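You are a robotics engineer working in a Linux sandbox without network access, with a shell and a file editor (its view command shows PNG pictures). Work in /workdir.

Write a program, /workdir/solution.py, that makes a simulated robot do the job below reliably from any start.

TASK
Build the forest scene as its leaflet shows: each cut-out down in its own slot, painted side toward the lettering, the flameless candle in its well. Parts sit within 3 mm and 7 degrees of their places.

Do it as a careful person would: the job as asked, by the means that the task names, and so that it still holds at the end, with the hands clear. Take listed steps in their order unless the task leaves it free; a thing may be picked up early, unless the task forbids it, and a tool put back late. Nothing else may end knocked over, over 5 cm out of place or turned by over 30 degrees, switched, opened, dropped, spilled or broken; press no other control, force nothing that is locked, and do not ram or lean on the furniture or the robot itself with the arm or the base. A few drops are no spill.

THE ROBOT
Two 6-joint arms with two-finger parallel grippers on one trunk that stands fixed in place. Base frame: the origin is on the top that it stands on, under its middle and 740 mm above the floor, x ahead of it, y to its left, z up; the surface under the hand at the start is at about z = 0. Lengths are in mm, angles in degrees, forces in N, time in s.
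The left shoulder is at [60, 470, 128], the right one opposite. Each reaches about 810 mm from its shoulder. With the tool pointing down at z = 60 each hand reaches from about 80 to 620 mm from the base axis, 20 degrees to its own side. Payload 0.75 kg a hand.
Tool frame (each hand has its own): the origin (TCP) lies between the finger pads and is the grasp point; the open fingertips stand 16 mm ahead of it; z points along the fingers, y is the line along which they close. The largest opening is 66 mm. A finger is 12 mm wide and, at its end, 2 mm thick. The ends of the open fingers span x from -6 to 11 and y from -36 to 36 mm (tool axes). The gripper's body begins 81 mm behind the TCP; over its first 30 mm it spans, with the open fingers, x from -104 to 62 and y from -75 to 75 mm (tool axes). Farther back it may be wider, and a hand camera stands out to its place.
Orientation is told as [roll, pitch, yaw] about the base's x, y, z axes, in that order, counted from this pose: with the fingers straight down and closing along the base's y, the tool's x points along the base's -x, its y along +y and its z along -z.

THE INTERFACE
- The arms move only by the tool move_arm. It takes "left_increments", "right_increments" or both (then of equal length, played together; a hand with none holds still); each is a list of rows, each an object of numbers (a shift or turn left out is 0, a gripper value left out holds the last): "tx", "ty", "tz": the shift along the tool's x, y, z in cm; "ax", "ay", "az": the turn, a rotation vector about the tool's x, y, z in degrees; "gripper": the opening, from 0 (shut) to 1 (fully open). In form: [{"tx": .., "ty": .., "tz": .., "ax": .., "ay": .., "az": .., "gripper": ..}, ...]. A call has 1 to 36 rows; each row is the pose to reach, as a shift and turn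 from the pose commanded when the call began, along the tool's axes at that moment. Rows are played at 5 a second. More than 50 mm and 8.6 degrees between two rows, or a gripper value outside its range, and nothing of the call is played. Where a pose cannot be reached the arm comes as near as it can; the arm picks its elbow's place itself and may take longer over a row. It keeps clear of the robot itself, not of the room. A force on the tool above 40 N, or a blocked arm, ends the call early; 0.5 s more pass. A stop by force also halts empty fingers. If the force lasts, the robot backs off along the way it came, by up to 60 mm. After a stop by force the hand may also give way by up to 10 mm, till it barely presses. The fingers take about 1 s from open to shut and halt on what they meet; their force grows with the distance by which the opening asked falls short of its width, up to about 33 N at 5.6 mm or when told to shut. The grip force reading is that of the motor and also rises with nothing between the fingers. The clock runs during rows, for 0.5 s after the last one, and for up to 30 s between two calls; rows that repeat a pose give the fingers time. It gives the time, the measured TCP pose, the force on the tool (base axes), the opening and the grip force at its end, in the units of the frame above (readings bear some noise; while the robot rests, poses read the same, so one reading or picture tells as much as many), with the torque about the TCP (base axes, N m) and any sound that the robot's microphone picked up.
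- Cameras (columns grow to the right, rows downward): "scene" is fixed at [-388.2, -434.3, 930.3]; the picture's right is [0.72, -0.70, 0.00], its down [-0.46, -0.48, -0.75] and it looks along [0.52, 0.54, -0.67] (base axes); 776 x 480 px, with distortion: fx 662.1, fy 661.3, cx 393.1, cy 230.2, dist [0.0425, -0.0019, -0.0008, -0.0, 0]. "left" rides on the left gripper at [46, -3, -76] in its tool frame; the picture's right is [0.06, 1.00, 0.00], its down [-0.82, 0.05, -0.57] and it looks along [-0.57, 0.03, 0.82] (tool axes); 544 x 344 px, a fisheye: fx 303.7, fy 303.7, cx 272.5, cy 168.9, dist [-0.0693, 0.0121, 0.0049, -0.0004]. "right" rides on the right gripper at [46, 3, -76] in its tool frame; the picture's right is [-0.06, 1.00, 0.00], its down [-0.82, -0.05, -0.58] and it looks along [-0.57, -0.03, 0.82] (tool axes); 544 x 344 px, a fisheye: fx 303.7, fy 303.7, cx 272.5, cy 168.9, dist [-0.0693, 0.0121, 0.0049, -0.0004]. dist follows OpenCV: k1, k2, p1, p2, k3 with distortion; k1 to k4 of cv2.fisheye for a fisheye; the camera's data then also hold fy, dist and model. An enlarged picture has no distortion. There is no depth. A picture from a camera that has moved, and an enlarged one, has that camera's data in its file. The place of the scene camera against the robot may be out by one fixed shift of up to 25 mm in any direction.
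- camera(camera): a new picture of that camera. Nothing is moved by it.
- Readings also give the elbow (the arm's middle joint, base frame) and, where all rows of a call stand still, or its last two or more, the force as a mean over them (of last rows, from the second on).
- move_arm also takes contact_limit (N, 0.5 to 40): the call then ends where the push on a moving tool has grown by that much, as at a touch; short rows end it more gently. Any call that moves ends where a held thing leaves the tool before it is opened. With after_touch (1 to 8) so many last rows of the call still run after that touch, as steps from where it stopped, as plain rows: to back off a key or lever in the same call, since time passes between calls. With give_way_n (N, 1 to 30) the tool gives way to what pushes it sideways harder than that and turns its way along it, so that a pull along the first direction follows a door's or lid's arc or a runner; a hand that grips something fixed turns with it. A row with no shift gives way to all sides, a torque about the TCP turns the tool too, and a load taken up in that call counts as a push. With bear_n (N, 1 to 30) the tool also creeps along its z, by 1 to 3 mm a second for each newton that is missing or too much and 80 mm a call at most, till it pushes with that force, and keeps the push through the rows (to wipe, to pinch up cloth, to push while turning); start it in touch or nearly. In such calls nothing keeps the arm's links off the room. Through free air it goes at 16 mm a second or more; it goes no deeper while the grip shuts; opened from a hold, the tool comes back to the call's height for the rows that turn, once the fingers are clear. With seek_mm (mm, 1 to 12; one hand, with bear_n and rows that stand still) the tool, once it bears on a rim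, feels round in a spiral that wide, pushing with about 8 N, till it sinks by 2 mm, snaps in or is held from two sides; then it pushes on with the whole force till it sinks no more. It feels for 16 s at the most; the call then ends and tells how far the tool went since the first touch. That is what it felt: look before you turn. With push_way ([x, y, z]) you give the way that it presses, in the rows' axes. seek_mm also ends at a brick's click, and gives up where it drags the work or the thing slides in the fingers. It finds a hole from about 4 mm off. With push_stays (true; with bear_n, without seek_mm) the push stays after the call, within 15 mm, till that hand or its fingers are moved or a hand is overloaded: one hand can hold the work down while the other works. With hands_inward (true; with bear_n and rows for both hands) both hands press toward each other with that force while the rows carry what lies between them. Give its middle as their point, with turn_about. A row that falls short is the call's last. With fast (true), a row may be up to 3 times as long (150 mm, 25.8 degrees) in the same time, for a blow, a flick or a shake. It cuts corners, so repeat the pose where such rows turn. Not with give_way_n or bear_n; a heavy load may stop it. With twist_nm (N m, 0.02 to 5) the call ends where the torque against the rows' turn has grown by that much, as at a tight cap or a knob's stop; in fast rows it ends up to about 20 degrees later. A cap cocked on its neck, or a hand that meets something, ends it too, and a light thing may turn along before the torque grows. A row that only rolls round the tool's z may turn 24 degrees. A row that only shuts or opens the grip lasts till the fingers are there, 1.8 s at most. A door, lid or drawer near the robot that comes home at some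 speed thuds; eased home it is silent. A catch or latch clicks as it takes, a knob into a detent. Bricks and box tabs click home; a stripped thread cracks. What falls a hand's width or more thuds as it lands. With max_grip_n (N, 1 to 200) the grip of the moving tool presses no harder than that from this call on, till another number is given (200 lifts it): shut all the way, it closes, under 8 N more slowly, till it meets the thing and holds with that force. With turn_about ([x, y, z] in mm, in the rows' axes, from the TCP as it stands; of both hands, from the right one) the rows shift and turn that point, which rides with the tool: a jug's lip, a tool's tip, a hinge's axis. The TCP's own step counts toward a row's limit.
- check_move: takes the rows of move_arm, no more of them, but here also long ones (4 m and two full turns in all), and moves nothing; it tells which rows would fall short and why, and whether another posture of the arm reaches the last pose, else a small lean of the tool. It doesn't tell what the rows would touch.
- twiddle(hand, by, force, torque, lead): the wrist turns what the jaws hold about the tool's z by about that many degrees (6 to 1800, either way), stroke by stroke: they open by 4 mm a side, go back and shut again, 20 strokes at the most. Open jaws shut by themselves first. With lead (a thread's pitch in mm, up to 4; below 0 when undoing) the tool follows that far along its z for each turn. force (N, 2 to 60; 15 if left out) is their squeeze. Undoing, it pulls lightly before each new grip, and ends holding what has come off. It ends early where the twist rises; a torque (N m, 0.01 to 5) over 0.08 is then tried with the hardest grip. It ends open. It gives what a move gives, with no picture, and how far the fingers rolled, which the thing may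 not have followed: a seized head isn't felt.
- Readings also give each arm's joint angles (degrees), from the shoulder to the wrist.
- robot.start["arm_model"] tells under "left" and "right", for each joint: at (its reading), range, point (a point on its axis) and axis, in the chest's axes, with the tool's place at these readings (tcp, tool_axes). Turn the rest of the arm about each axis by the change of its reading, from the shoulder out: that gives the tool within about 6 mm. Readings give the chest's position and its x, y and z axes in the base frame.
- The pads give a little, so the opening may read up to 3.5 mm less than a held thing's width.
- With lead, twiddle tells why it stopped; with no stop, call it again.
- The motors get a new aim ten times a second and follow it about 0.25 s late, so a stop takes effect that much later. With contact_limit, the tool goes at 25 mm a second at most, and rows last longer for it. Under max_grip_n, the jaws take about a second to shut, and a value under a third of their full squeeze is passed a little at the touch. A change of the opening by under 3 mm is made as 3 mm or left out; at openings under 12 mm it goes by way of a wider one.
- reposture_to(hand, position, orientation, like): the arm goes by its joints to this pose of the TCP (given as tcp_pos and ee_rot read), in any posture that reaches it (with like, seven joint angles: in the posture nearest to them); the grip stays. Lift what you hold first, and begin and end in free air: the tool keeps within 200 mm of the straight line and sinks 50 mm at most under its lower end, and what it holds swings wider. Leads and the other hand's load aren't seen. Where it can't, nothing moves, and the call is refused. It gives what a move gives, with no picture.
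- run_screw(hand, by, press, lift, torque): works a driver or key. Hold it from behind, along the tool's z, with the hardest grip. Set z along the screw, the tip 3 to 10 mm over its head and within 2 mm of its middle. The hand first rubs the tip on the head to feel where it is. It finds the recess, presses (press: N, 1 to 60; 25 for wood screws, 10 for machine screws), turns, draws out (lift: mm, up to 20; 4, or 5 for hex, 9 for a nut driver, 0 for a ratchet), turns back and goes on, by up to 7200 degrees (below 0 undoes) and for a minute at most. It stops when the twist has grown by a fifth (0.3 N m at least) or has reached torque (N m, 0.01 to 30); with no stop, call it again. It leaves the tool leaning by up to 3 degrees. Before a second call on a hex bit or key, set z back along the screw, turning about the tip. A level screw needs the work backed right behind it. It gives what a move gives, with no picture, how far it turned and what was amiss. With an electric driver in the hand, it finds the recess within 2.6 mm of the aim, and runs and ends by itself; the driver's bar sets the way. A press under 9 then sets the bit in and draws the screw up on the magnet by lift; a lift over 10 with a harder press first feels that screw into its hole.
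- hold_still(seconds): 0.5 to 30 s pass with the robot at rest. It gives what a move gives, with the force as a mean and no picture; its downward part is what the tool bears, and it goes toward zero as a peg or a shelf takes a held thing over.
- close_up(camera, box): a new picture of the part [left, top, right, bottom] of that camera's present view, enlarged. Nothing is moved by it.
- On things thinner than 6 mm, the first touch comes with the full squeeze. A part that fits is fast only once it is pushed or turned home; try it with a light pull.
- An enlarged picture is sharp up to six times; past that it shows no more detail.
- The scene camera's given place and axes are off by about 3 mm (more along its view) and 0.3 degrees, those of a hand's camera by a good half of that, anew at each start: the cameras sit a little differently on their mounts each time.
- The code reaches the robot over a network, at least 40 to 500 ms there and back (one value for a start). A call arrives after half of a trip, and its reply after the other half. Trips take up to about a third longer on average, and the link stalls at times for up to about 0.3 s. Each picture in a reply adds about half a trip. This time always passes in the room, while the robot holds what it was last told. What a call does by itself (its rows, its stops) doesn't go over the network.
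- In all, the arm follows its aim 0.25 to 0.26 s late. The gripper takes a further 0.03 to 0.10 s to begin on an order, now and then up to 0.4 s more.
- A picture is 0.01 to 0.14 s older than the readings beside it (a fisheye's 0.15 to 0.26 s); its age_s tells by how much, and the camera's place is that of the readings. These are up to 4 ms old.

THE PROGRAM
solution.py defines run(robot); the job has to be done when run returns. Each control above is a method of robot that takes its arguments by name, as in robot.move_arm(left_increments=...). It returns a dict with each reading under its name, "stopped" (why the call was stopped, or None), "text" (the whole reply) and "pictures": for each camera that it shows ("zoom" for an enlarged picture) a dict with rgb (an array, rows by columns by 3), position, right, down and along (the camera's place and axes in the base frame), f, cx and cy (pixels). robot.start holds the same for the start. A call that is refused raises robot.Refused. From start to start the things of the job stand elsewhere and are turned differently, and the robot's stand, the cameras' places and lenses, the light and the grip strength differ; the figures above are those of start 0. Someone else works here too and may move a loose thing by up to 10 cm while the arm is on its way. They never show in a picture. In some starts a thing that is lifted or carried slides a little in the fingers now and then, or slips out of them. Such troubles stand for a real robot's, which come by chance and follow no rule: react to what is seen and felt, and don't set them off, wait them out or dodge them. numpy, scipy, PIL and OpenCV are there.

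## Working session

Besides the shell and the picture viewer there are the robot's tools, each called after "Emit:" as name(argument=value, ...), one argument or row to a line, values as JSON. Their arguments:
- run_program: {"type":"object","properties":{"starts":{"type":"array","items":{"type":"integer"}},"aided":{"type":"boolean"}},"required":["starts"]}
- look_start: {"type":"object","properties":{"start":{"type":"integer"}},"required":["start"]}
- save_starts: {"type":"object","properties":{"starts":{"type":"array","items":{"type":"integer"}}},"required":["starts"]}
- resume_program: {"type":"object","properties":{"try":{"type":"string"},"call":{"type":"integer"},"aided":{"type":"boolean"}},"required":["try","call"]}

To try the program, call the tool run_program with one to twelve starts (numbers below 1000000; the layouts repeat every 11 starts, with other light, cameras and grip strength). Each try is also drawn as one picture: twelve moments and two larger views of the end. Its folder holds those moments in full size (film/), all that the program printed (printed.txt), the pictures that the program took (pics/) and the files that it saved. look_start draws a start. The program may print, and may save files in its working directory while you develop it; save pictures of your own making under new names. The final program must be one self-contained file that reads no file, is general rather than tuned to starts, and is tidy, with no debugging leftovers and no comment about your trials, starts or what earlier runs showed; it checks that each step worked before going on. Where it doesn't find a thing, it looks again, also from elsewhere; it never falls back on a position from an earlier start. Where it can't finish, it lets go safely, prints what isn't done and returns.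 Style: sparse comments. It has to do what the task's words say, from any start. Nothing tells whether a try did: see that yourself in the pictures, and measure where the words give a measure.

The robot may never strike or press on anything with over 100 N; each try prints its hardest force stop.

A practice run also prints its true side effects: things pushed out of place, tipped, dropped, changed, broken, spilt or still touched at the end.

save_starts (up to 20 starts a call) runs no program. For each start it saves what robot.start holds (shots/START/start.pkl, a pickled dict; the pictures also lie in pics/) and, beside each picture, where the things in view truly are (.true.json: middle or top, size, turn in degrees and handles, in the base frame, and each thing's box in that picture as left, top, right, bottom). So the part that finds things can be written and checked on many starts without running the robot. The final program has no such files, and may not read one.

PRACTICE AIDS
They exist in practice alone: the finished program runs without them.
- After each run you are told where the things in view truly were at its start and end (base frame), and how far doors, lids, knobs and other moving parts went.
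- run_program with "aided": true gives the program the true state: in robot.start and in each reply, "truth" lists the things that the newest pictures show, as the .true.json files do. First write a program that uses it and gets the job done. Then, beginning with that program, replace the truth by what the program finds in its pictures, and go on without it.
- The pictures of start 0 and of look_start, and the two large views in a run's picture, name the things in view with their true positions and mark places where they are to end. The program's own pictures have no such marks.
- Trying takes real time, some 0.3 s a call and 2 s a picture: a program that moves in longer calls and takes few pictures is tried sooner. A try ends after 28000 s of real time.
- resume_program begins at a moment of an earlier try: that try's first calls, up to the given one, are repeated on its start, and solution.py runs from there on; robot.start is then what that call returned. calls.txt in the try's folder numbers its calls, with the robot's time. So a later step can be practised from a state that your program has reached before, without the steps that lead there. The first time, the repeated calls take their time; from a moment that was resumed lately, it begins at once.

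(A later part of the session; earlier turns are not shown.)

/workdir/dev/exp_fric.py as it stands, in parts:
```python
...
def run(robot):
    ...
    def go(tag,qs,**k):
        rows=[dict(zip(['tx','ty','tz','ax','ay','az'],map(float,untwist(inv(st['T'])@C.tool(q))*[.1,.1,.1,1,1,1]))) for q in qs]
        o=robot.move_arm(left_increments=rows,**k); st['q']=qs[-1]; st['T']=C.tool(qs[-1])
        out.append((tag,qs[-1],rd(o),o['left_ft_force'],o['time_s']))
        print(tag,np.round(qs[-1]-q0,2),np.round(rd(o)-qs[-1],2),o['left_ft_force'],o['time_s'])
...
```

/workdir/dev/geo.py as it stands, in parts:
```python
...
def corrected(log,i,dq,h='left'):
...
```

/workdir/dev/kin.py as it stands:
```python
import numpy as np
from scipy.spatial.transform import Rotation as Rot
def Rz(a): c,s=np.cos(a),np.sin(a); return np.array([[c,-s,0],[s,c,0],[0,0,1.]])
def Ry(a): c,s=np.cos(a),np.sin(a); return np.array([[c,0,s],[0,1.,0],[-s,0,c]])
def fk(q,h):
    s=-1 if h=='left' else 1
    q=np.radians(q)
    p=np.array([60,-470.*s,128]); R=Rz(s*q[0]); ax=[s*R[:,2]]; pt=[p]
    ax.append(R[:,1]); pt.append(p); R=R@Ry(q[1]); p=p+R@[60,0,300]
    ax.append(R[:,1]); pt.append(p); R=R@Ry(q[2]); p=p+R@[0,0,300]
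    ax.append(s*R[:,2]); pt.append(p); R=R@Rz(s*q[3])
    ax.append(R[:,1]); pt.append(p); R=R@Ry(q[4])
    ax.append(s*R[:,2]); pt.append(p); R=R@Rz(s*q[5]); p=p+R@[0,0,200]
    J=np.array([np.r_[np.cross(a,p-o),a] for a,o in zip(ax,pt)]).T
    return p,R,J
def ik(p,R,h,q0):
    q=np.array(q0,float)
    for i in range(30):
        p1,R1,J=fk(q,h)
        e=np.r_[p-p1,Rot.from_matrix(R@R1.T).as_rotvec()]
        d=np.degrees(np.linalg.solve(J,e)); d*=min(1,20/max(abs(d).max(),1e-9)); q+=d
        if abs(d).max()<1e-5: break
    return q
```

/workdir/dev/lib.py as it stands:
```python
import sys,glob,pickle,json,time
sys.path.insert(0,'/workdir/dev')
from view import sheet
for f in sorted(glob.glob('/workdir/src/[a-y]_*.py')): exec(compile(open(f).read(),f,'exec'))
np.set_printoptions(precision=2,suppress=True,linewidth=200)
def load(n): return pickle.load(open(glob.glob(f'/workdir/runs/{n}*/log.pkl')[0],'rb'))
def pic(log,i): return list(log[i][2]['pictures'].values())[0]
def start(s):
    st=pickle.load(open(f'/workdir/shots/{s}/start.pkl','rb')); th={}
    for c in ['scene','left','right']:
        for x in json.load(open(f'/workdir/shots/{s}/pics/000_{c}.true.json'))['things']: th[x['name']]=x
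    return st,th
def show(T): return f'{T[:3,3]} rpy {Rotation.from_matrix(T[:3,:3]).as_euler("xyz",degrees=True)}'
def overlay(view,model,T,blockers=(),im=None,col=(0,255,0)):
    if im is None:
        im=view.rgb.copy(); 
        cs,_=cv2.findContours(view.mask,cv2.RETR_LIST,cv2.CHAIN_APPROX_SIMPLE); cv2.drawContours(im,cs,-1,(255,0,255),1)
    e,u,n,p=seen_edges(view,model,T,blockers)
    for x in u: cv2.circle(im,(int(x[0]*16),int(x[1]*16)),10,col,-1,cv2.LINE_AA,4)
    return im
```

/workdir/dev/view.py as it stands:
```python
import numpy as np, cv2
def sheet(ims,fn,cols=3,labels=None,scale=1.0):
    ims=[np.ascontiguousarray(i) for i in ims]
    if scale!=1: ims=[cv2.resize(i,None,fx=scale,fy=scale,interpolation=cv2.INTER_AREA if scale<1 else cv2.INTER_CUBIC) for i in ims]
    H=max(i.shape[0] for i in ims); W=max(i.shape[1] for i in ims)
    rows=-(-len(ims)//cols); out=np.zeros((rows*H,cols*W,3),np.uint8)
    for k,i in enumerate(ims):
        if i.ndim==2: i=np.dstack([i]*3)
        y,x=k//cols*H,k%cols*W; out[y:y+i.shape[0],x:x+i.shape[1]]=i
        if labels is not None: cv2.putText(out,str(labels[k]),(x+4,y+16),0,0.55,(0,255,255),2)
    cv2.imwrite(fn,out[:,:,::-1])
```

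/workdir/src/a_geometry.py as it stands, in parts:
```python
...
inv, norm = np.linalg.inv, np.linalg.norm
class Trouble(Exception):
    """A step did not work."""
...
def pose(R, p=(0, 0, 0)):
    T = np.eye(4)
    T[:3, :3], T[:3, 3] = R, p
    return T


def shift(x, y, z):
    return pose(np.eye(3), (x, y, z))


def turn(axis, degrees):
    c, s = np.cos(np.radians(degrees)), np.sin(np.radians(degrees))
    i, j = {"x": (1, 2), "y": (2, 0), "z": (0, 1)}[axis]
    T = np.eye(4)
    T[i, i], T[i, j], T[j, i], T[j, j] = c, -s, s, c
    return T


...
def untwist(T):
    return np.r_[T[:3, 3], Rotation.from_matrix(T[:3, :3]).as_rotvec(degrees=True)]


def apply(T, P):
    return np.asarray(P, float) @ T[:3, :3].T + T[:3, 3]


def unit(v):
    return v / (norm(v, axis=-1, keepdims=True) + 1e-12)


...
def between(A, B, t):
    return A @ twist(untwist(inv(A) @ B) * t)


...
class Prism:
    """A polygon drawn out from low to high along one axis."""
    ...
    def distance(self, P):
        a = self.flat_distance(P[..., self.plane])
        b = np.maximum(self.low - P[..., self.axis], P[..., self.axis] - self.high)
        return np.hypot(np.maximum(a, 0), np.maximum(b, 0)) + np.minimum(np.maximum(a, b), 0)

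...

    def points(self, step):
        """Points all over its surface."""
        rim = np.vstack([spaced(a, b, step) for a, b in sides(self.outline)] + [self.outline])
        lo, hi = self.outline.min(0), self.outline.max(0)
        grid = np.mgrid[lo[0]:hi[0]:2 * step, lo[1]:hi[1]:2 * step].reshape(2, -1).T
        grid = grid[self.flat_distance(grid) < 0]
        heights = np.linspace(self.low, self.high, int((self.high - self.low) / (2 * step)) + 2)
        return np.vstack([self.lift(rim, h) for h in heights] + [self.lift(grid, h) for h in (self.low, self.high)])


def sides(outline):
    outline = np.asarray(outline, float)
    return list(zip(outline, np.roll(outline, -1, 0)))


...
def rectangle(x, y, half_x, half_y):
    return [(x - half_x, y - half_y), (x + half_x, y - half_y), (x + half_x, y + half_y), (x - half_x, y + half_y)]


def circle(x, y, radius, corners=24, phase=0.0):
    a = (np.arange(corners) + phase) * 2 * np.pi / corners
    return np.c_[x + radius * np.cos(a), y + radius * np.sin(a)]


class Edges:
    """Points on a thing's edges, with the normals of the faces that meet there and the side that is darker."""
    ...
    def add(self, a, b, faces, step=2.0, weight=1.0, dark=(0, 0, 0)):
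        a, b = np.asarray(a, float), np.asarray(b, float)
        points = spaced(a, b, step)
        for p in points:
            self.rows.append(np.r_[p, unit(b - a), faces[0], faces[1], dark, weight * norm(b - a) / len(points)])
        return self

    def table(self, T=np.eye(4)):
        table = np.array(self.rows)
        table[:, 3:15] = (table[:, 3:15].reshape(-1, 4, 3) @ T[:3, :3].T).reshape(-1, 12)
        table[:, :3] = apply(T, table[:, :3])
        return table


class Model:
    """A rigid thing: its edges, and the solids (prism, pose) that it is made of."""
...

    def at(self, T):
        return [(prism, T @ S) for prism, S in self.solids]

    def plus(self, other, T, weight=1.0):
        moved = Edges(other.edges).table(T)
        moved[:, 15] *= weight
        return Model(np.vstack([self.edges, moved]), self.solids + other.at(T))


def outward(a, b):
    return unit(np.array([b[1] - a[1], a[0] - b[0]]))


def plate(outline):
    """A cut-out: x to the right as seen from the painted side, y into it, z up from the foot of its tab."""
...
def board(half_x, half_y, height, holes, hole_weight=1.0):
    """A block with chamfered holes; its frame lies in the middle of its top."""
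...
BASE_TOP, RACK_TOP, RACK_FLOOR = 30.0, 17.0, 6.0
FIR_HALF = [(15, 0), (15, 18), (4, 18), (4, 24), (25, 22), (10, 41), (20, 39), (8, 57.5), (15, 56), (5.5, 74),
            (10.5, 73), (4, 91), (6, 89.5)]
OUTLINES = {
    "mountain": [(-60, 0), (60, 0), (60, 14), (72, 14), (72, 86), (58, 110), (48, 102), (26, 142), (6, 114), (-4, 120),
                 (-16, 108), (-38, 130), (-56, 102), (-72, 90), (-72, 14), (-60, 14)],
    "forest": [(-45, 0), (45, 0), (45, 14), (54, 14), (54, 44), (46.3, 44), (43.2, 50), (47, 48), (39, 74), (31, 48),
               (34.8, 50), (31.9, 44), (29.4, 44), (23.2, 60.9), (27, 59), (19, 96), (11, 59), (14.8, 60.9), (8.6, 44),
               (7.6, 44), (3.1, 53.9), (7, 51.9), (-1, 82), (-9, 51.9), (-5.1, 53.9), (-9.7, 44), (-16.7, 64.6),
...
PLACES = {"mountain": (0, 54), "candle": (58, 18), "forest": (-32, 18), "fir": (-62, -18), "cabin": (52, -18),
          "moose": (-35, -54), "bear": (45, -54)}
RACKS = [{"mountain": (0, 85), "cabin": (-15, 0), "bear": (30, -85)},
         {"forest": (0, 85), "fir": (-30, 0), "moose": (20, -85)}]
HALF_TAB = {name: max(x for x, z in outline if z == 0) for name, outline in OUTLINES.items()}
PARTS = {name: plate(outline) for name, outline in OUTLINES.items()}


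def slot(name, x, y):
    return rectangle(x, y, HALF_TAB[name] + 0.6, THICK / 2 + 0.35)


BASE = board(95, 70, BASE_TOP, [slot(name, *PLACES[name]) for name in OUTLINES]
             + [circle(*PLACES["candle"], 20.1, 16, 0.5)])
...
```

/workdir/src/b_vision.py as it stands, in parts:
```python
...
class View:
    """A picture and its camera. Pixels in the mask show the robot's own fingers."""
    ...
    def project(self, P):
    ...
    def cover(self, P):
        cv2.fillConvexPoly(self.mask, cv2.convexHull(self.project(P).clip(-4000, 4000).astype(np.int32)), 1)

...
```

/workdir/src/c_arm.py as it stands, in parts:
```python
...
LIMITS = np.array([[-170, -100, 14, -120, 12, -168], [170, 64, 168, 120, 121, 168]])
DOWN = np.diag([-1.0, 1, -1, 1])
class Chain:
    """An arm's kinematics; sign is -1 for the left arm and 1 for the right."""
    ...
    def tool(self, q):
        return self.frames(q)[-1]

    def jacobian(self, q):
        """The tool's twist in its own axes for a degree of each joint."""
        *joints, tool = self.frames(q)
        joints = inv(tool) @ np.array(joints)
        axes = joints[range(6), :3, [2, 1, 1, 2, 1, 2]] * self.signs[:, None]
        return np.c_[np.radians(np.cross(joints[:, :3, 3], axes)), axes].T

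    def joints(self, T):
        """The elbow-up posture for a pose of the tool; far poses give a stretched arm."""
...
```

View /tmp/s1.png

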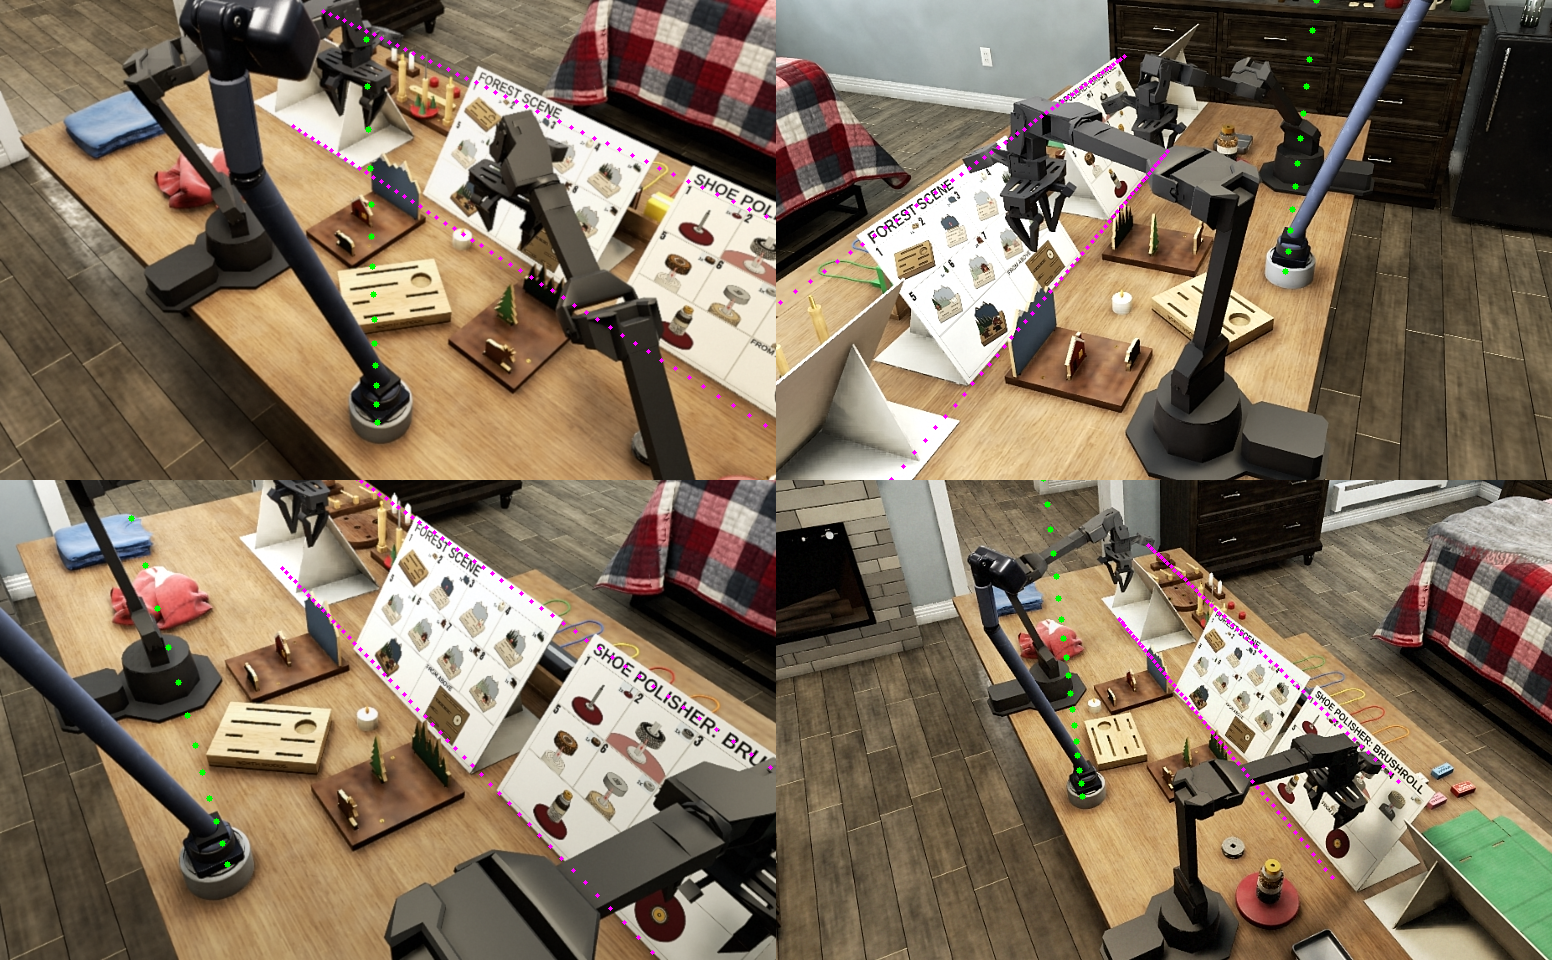

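View /tmp/s2.png

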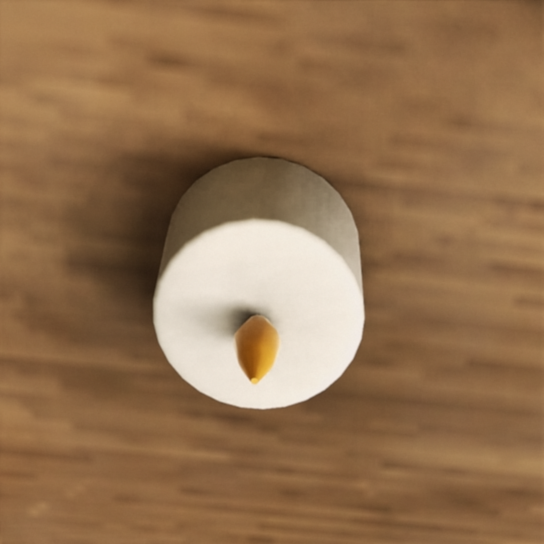

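```bash
cd /workdir; cat > /tmp/a.py <<'E'
exec(open('/workdir/dev/lib.py').read())
import geo
log=load('004'); v=View(geo.corrected(log,19,np.array([0,.55,0,.2,.2,2.6])))
a=np.linspace(0,2*np.pi,720)
def d(c,z,R,pts): 
    u=v.project(np.c_[c[0]+R*np.cos(a),c[1]+R*np.sin(a),z+0*a]); return [norm(u-p,axis=1).min() for p in pts]
top=[(153,308),(364.5,317),(262,408.5),(260,218),(185,245),(337,255),(190,385),(335,383)]; bot=[(265,156.5),(200,175),(325,180)]
r=least_squares(lambda x:np.r_[d(x,x[2],19,top),d(x,x[3],19,bot),v.project([x[0],x[1],x[4]])-(254,383)],[347,166,28,0,46]); print(r.x,r.fun,v.eye)
E
python3 /tmp/a.py; cat shots/4/pics/000_scene.true.json | head -60; python3 -c "
import pickle;s=pickle.load(open('/workdir/shots/4/start.pkl','rb'));print(s.keys());print(s['text'])"
```

```text
[346.   165.58  25.39  -0.91  45.46] [0.64 0.61 0.64 1.54 0.78 1.45 0.25 1.37 0.29 0.85 0.3  0.74 0.04] [248.   162.24 195.19]
{"time_s": 0.0, "things": [{"name": "slotted scene base", "centre": [177.0, 212.0, 15.0], "size": [190.0, 140.0, 30.0], "yaw": -38.0, "tilt": 0, "foot_top_z": [0.0, 30.0], "box": [206, 222, 332, 295]}, {"name": "mountain cut-out", "centre": [375.0, 400.0, 77.0], "size": [144.0, 6.0, 142.0], "yaw": -90.0, "tilt": 0, "foot_top_z": [6.0, 148.0], "box": [304, 111, 341, 186]}, {"name": "forest cut-out", "centre": [375.0, 0.0, 58.0], "size": [108.0, 6.0, 104.0], "yaw": -90.0, "tilt": 0, "foot_top_z": [6.0, 110.0], "box": [411, 240, 452, 308]}, {"name": "fir cut-out", "centre": [290.0, 30.0, 59.0], "size": [50.0, 6.0, 106.0], "yaw": -90.0, "tilt": 0, "foot_top_z": [6.0, 112.0], "box": [370, 254, 387, 304]}, {"name": "cabin cut-out", "centre": [290.0, 415.0, 45.0], "size": [66.0, 6.0, 78.0], "yaw": -90.0, "tilt": 0, "foot_top_z": [6.0, 84.0], "box": [274, 151, 291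, 188]}, {"name": "moose cut-out", "centre": [205.0, -22.0, 41.0], "size": [59.0, 6.0, 69.0], "yaw": -90.0, "tilt": 0, "foot_top_z": [6.0, 75.0], "box": [337, 310, 358, 351]}, {"name": "bear cut-out", "centre": [205.0, 372.0, 30.0], "size": [56.0, 6.0, 48.0], "yaw": -90.0, "tilt": 0, "foot_top_z": [6.0, 54.0], "box": [244, 182, 259, 212]}, {"name": "flameless candle", "centre": [347.0, 166.0, 23.0], "size": [38.0, 38.0, 46.0], "yaw": -108.0, "tilt": 0, "foot_top_z": [0.0, 46.0], "box": [357, 226, 378, 251]}, {"name": "brass thumb nut", "centre": [250.0, -441.0, 124.0], "size": [34.0, 34.0, 19.0], "yaw": -69.0, "tilt": 0, "foot_top_z": [115.0, 134.0]}, {"name": "clamping flange", "centre": [250.0, -441.0, 109.0], "size": [41.0, 41.0, 12.0], "yaw": -90.0, "tilt": 0, "foot_top_z": [103.0, 115.0]}, {"name": "tan bristle ring", "centre": [250.0, -440.0, 94.0], "size": [53.0, 53.0, 18.0], "yaw": -90.0, "tilt": 0, "foot_top_z": [85.0, 103.0]}, {"name": "buff", "centre": [250.0, -440.0, 76.0], "size": [53.0, 53.0, 18.0], "yaw": -90.0, "tilt": 0, "foot_top_z": [67.0, 85.0]}, {"name": "black bristle ring", "centre": [250.0, -441.0, 58.0], "size": [53.0, 53.0, 18.0], "yaw": -90.0, "tilt": 0, "foot_top_z": [49.0, 67.0]}, {"name": "black bristle ring", "centre": [250.0, -441.0, 40.0], "size": [53.0, 53.0, 18.0], "yaw": -90.0, "tilt": 0, "foot_top_z": [31.0, 49.0]}, {"name": "brushroll stand", "centre": [250.0, -441.0, 65.0], "size": [144.0, 144.0, 130.0], "yaw": -90.0, "tilt": 0, "foot_top_z": [0.0, 130.0]}, {"name": "brushroll leaflet", "centre": [544.0, -300.0, 133.0], "size": [420.0, 193.0, 265.0], "yaw": -90.0, "tilt": 0, "foot_top_z": [0.0, 265.0], "box": [497, 153, 806, 485]}]}dict_keys(['stopped', 'text', 'time_s', 'left_tcp_pos', 'left_ee_rot', 'left_ft_force', 'left_moment',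 'left_width', 'left_grip_force', 'left_joint angles', 'left_elbow', 'right_tcp_pos', 'right_ee_rot', 'right_ft_force', 'right_moment', 'right_width', 'right_grip_force', 'right_joint angles', 'right_elbow', 'chest position', 'chest axes', 'pictures', 'arm_model'])
time_s: 0.0
left_tcp_pos: [371.9, 444.2, 261.8]
left_ee_rot: [0.2, 0.4, -0.1]
left_ft_force: [-0.4, -0.2, 0.3]
left_moment: [-0.02, -0.01, 0.0]
left_width: 66.0
left_grip_force: 0.1
left_joint angles: [4.9, -8.2, 0.0, 92.8, -0.2, 95.9, 4.7]
left_elbow: [76.0, 468.9, 433.1]
right_tcp_pos: [395.5, -471.1, 203.8]
right_ee_rot: [-0.1, 0.7, 0.1]
right_ft_force: [-1.5, -0.1, 0.0]
right_moment: [0.03, -0.05, -0.05]
right_width: 66.0
right_grip_force: 0.0
right_joint angles: [-0.1, -3.9, 0.0, 99.2, -0.1, 85.4, -0.2]
right_elbow: [99.0, -470.0, 431.1]
chest position: [0.0, 0.0, 128.0]
chest axes: [[1.0, 0.0, 0.0], [0.0, 1.0, 0.0], [0.0, 0.0, 1.0]]
```

```bash
cd /workdir; cat > /tmp/a.py <<'E'
exec(open('/workdir/dev/lib.py').read())
C=Chain(-1)
for run in ('004','007'):
    log=load(run); M=[]
    for i,(n,k,o) in enumerate(log):
        if 'left_tcp_pos' in o: T=pose(Rotation.from_euler('xyz',o['left_ee_rot'],degrees=True).as_matrix(),o['left_tcp_pos'])@DOWN
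        if k.get('camera')=='left': 
            X=inv(T)@View(pic(log,i)).T; M.append(np.r_[X[:3,3],Rotation.from_matrix(X[:3,:3]).as_euler('xyz',degrees=True)])
    M=np.array(M); print(np.median(M,0),np.median(abs(M-np.median(M,0)),0),M.std(0))
print(log[6][1],{k:v for k,v in pic(log,6).items() if k!='rgb'},log[6][2]['text'])
log=load('004')
FINGER = np.array([(16, -2, 9, 2.5), (0, -7, 13, 10), (-20, -15, 20, 21), (-44, -26, 29, 27.5), (-74, -26, 29, 27.5)])
ims=[]
for i,(n,k,o) in enumerate(log):
    if 'left_tcp_pos' in o: T=pose(Rotation.from_euler('xyz',o['left_ee_rot'],degrees=True).as_matrix(),o['left_tcp_pos'])@DOWN; w=o['left_width']
    if i>=61 and n=='camera' and k['camera']=='left':
        v=View(pic(log,i)); im=v.rgb.copy()
        for s in(-1,1):
            for z in np.arange(16,-60,-4):
                x0,x1,t=[np.interp(-z,-FINGER[:,0],FINGER[:,c]) for c in(1,2,3)]
                for x in(x0,x1):
                    for y in(w/2,w/2+t):
                        cv2.circle(im,tuple(np.round(v.project(apply(T,[x,s*y,z]))).astype(int).tolist()),1,(0,255,0) if x==x1 else (255,0,0),-1)
        ims.append(im)
sheet(ims[:6],'/tmp/s1.png',cols=3)
E
python3 /tmp/a.py
```

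```text
[ 46.65  -3.45 -76.88 -35.1   -0.07  86.55] [0.07 0.13 0.16 0.04 0.02 0.01] [0.14 0.18 0.2  0.05 0.03 0.05]
[ 46.64  -3.41 -76.91 -35.2   -0.01  86.53] [0.15 0.12 0.12 0.02 0.03 0.03] [0.32 0.16 0.29 0.04 0.05 0.03]
{'camera': 'left', 'box': [130, 0, 415, 180]} {'position': array([204.2,  54.9, 164.6]), 'right': array([1.  , 0.01, 0.  ]), 'down': array([ 0.01, -0.7 ,  0.72]), 'along': array([ 0.01, -0.72, -0.7 ]), 'f': 449.2, 'cx': 271.8, 'cy': 424.0, 'age_s': 0.225} 1.48 times; it has an f, cx and cy of its own
```

View /tmp/s1.png

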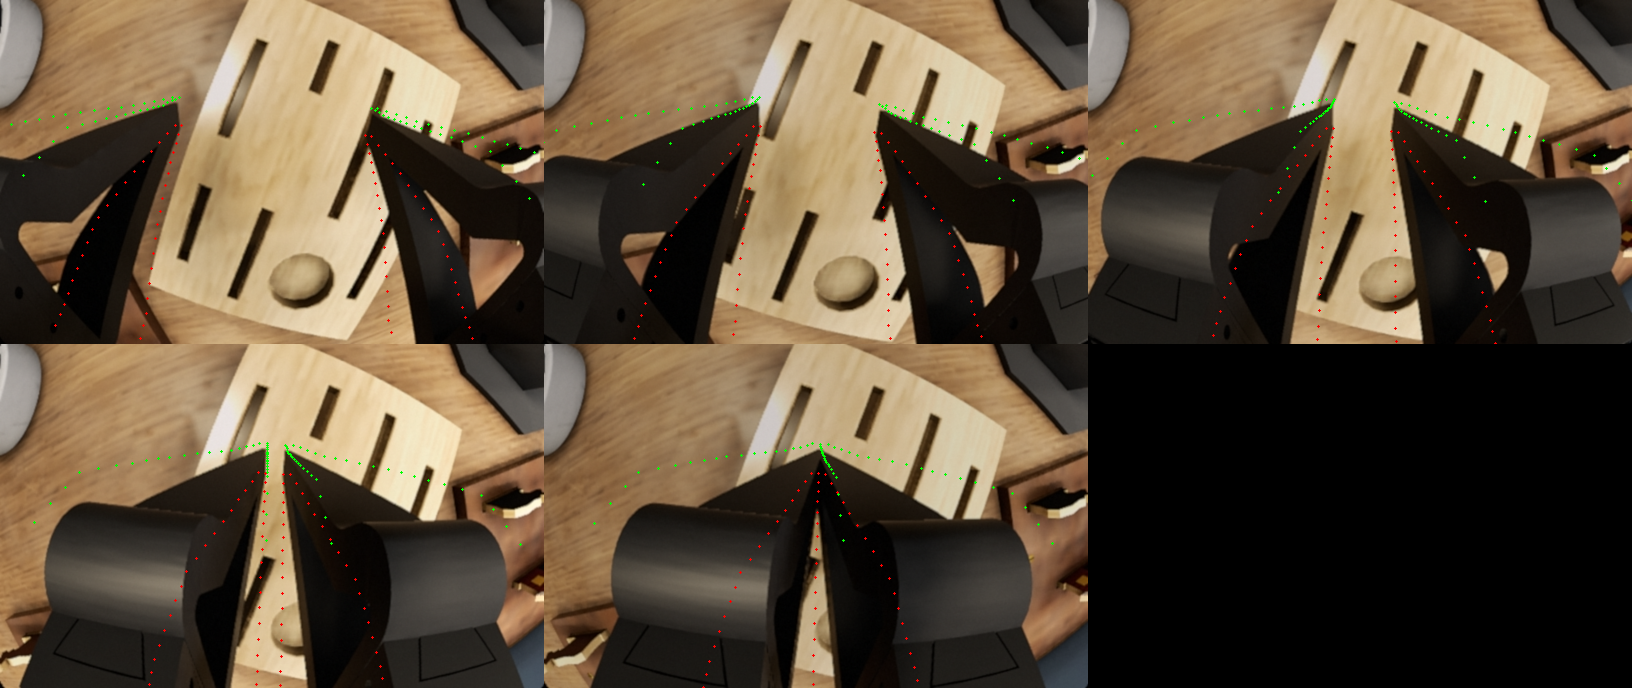

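```bash
cd /workdir; python3 - <<'E'
import re
s=open('src/a_geometry.py').read()
i=s.index('BASE = board(')
s=s[:i]+'''def candle():
    """Its frame lies in the middle of its foot."""
    outline, edges = circle(0, 0, CANDLE_RADIUS - 0.1), Edges()
    for a, b in sides(outline):
        n = np.r_[outward(a, b), 0]
        edges.add(np.r_[a, CANDLE_TOP - 0.4], np.r_[b, CANDLE_TOP - 0.4], ((0, 0, 1), n), dark=n)
        edges.add(np.r_[a, 0], np.r_[b, 0], ((0, 0, -1), n), weight=0.4)
    flame = Prism(circle(0, 0, 4.5, 8), 2, CANDLE_TOP, CANDLE_TOP + 20)
    return Model(edges.table(), [(Prism(outline, 2, 0, CANDLE_TOP), np.eye(4)), (flame, np.eye(4))])


PARTS = {"candle": candle(), **{name: plate(outline) for name, outline in OUTLINES.items()}}
BASE = board(95, 70, BASE_TOP, [slot(name, *PLACES[name]) for name in OUTLINES]
             + [circle(*PLACES["candle"], 20.1, 16, 0.5)])
RACK_BOARDS = [board(71.6, 103.35, RACK_TOP, [slot(name, *xy) for name, xy in rack.items()], 0.3) for rack in RACKS]


class Board:
    """The base or a rack: where it stands, its seats, and the parts that sit in them."""

    def __init__(self, name, model, top, places, depth, holds=()):
        self.name, self.model, self.top, self.holds, self.T = name, model, top, list(holds), None
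        self.seats = {part: shift(*xy, -depth) for part, xy in places.items()}

    def filled(self, weight=1.0):
        model = self.model
        for part in self.holds:
            model = model.plus(PARTS[part], self.seats[part], weight)
        return model

    def standing(self, T):
        return [solid for part in self.holds for solid in PARTS[part].at(T @ self.seats[part])]
'''
s=s.replace('PARTS = {name: plate(outline) for name, outline in OUTLINES.items()}\n','')
s=s.replace('FIR_HALF =','CANDLE_RADIUS, CANDLE_TOP = 19.0, 26.0\nFIR_HALF =',1)
s=s.replace('''    def at(self, T):
''','''    def points(self, step):
        return np.vstack([apply(T, prism.points(step)) for prism, T in self.solids])

    def at(self, T):
''')
open('src/a_geometry.py','w').write(s)
E
cat >> src/c_arm.py <<'E'

    def reaches(self, T):
        q = self.joints(T)
        return bool(((q > LIMITS[0]) & (q < LIMITS[1])).all())


class Arm(Chain):
    """Plays postures as rows and allows for the joints' sag, friction and zero errors."""

    def __init__(self, robot, side):
        super().__init__(-1 if side == "left" else 1)
        self.robot, self.side = robot, side
        self.mount = pose(Rotation.from_euler("xyz", (-35.12, -0.03, 86.54), degrees=True).as_matrix(),
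                          (46.65, -3.43, -76.9))
        self.offset, self.trim, self.way = np.zeros(6), np.zeros((2, 6)), np.ones(6)
        self.take(robot.start)
        self.aim, self.goal = self.read, self.read

    def take(self, reply):
        angles = Rotation.from_euler("xyz", reply[self.side + "_ee_rot"], degrees=True)
        self.read = self.joints(pose(angles.as_matrix(), reply[self.side + "_tcp_pos"]) @ DOWN)
        self.width = reply[self.side + "_width"]

    @property
    def q(self):
        return self.read + self.offset

    @property
    def T(self):
        return self.tool(self.q)

    def lag(self, q, way):
        """How far the joints come to rest from their aims after moving that way."""
        arm = norm(self.tool(q)[:2, 3] - self.shoulder[:2])
        sag = np.array([0, 0.0028 * arm - 0.05, 0.3, 0, 0.1, 0])
        friction = np.array([0.13, 0.55 + 0.0011 * arm, 0.4, 0.13, 0.25, 0.1])
        return sag - way * friction + np.where(way > 0, *self.trim)

    def reposture(self, T):
        """Goes by the joints, and thereby makes the commanded pose known."""
        aim = self.joints(T) - self.offset
        T = self.tool(aim)
        angles = Rotation.from_matrix((T @ DOWN)[:3, :3]).as_euler("xyz", degrees=True)
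        self.take(self.robot.reposture_to(hand=self.side, position=T[:3, 3].tolist(), orientation=angles.tolist(),
                                          like=np.insert(aim, 2, 0).tolist()))
        self.aim, self.goal = aim, self.q

    def play(self, aims, opening=None):
        """False where the robot stopped on the way."""
        poses, last = [], self.aim
        for aim in aims:
            step = untwist(inv(self.tool(last)) @ self.tool(aim))
            n = int(max(norm(step[:3]) / 40, norm(step[3:]) / 7.5)) + 1
            poses += [last + (aim - last) * k / n for k in range(1, n + 1)]
            last = aim
        while poses:
            back, rows = inv(self.tool(self.aim)), []
            while poses and len(rows) < 36:
                v = untwist(back @ self.tool(poses[0]))
                if norm(v[3:]) > 165:
                    break
                self.aim = poses.pop(0)
                rows.append(dict(zip(("tx", "ty", "tz", "ax", "ay", "az"), np.r_[v[:3] / 10, v[3:]].tolist())))
                if opening is not None:
                    rows[-1]["gripper"] = opening / 66
            reply = self.robot.move_arm(**{self.side + "_increments": rows})
            self.take(reply)
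            if reply["stopped"] or "out of reach" in reply["text"]:
                self.aim, self.goal = self.read, self.q
                return False
        return True

    def follow(self, path, opening=None, rest=2, free=True):
        """Follows postures. Moves in free air teach it the lag."""
        aims = []
        for q in path:
            self.way = np.where(np.abs(q - self.goal) > 0.02, np.sign(q - self.goal), self.way)
            aims.append(q - self.offset - self.lag(q, self.way))
            self.goal = q
        went = self.play(aims + aims[-1:] * rest, opening)
        if went and free:
            self.trim[(self.way < 0).astype(int), range(6)] += 0.35 * np.clip(self.q - self.goal, -0.6, 0.6)
        return went

    def line(self, T, step=12.0):
        start = self.tool(self.goal)
        v = untwist(inv(start) @ T)
        n = int(max(norm(v[:3]), 4 * norm(v[3:])) / step) + 1
        return [self.joints(between(start, T, t)) for t in np.arange(1, n + 1) / n]

    def go(self, T, opening=None, step=12.0, rest=2, free=True):
        return self.follow(self.line(T, step), opening, rest, free)

    def nudge(self, error, frame, weights):
        """Takes up a small error of a frame that rides on the tool, with as little joint motion as will do."""
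        J, C = self.jacobian(self.q).T, inv(frame)
        J = np.c_[(J[:, :3] + np.cross(np.radians(J[:, 3:]), frame[:3, 3])) @ C[:3, :3].T, J[:, 3:] @ C[:3, :3].T].T
        A = J * np.asarray(weights)[:, None]
        change = np.linalg.solve(A.T @ A + np.diag([1, 4, 3, 1, 1, 0.2]), A.T @ (error * weights))
        return np.where(np.abs(change) > 0.03, change, 0)

    def settle(self, T, frame=np.eye(4), within=(0.7, 0.7, 1.5, 1, 1, 1), tries=4):
        """Corrects until the readings put that frame of the tool within these errors of T."""
        for _ in range(tries):
            error = untwist(inv(self.T @ frame) @ T)
            if (np.abs(error) < within).all():
                return
            self.goal = self.q
            self.follow([self.q + self.nudge(error, frame, 1 / np.array(within))], rest=1)

    def grip(self, opening):
        self.play([self.aim] * 4, opening)

    def look(self, box=None):
        """A picture from the hand's camera, or a part of it enlarged."""
        reply = self.robot.close_up(camera=self.side, box=box) if box else self.robot.camera(camera=self.side)
        view = View(reply["pictures"]["zoom" if box else self.side], self.T @ inv(self.tool(self.read)))
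        view.tool = view.T @ inv(self.mount)
        for side in (-1, 1):
            P = finger(self.width - 1, side)
            view.cover(apply(view.tool, np.vstack([P[P[:, 2] > -46], [(20, side * 90, -50), (-60, side * 90, -50),
                                                                     (-60, side * (self.width / 2), -50)]])))
        return view
E
cat > src/d_room.py <<'E'


# ---------------------------------------------------------------- keeping clear

# a finger's cross-sections: z, from x, to x, thickness
FINGER = np.array([(16, -2, 9.5, 2.5), (0, -7, 12, 10), (-20, -15, 17, 21), (-44, -26, 27, 27.5), (-74, -26, 29, 27.5)])
PAD = np.array([3.5, 0, 8])
BODY = np.vstack([Prism(rectangle((x0 + x1) / 2, 0, (x1 - x0) / 2, y), 2, z0, z1).points(9)
                  for x0, x1, y, z0, z1 in [(-37, 34, 77, -100, -74), (40, 64, 12, -105, -74),
                                            (-113, -38, 22, -139, -97), (-35, 35, 35, -235, -135)]])
# the table, the arms' feet, the camera pole and the row of leaflets
FIXTURES = [(Prism(rectangle(0, 0, 1, 1), 2, -1, 0), None)]
FIXTURES = [(Prism(circle(0, 0, 105, 12), 2, -20, 25), shift(60, y, 0)) for y in (-470, 470)]
FIXTURES += [(Prism(circle(0, 0, 70, 12), 2, 0, 170), shift(60, y, 0)) for y in (-470, 470)]
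FIXTURES += [(Prism(circle(0, 0, 45, 12), 2, 0, 95), np.eye(4)),
             (Prism(circle(0, 0, 26, 12), 2, 0, 700), shift(0, 0, 70) @ turn("y", -18)),
             (Prism([(430, -20), (550, 275), (620, 275), (620, -20)], 1, -900, 900), np.eye(4))]


def finger(opening, side):
    points = []
    for z in (16, 12, 8, 4, 0, -5, -10, -15, -20, -26, -32, -38, -44, -54, -64):
        x0, x1, thick = (np.interp(-z, -FINGER[:, 0], FINGER[:, k]) for k in (1, 2, 3))
        points += [(x, side * (opening / 2 + y), z) for x in np.linspace(x0, x1, int((x1 - x0) / 6) + 2)
                   for y in (0, thick / 2, thick)]
    return np.array(points)


def gripper(opening):
    return np.vstack([finger(opening, -1), finger(opening, 1), BODY])


def clearances(poses, points, solids, most=40.0):
    """For each pose, how far its points stay from the table and the solids."""
    poses = np.asarray(poses)
    P = points @ poses[:, :3, :3].transpose(0, 2, 1) + poses[:, None, :3, 3]
    gap = np.minimum(P[..., 2], most)
    low, high = P.min(1), P.max(1)
    for prism, T in solids:
        corners = apply(T, np.stack(np.meshgrid(*prism.box.T), -1).reshape(-1, 3))
        a, b = corners.min(0) - most, corners.max(0) + most
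        for k in np.flatnonzero(((high > a) & (low < b)).all(1)):
            near = ((P[k] > a) & (P[k] < b)).all(1)
            gap[k, near] = np.minimum(gap[k, near], prism.distance(apply(inv(T), P[k, near])))
    return gap.min(1)


def raised(arm, q, height):
    """The posture with the tool at that height at least, drawn in toward the shoulder where it has to be."""
    T = arm.tool(q)
    T[2, 3] = max(T[2, 3], height)
    inward = unit(np.r_[arm.shoulder[:2] - T[:2, 3], 0])
    for pull in range(0, 200, 10):
        if arm.joints(shift(*pull * inward) @ T)[2] > LIMITS[0, 2] + 10:
            break
    return np.clip(arm.joints(shift(*pull * inward) @ T), *LIMITS)


def swing(arm, a, b, step=30.0):
    """Postures from a to b, with a soft start and stop."""
    v = [untwist(inv(arm.tool(a + (b - a) * t)) @ arm.tool(a + (b - a) * (t + 0.25))) for t in np.arange(4) / 4]
    n = int(1.3 * 4 * max(max(norm(u[:3]), 5 * norm(u[3:])) for u in v) / step) + 1
    t = np.arange(1, n + 1) / n
    return list(a + (b - a) * (t - 0.05 * np.sin(2 * np.pi * t))[:, None]) if np.abs(b - a).max() > 0.2 else []


def route(arm, T, points, solids, want=22.0):
    """Postures that take the tool's points to T: up, over and down, as low as leaves room."""
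    a, b = arm.goal, arm.joints(T)
    ends = clearances([arm.tool(a), T], points, solids)
    low = min(arm.tool(a)[2, 3], T[2, 3])
    best, best_gap = None, -np.inf
    for rise in (0, 40, 80, 120, 160, 200, 250):
        up, over = raised(arm, a, low + rise), raised(arm, b, low + rise)
        inner = arm.joints(shift(260, 250, low + rise) @ pose(arm.tool((up + over) / 2)[:3, :3]))
        for middle in ([], [np.r_[inner[:3], (up + over)[3:] / 2]]):
            stops = [up, *middle, over]
            across = [q for p, r in zip(stops, stops[1:]) for q in swing(arm, p, r)] or [over]
            legs = swing(arm, a, up, 20), across, swing(arm, over, b, 20)
            need = min(want, ends[0] - 2), want, min(want, ends[1] - 2)
            gap = min(clearances([arm.tool(q) for q in leg], points, solids).min() - least
                      for leg, least in zip(legs, need) if leg)
            if gap > best_gap:
                best, best_gap = [q for leg in legs for q in leg], gap
            if gap >= 0:
                return best
    if best_gap < 4 - want:
        raise Trouble("there is no free way for the hand")
    return best
E
sed -i '/^FIXTURES = \[(Prism(rectangle(0, 0, 1, 1)/d' src/d_room.py
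cat > /tmp/a.py <<'E'
exec(open('/workdir/dev/lib.py').read())
print(len(BODY),len(gripper(20)))
E
time python3 /tmp/a.py
```

```text
724 1330
real	0m0.622s
user	0m0.690s
sys	0m0.067s
```

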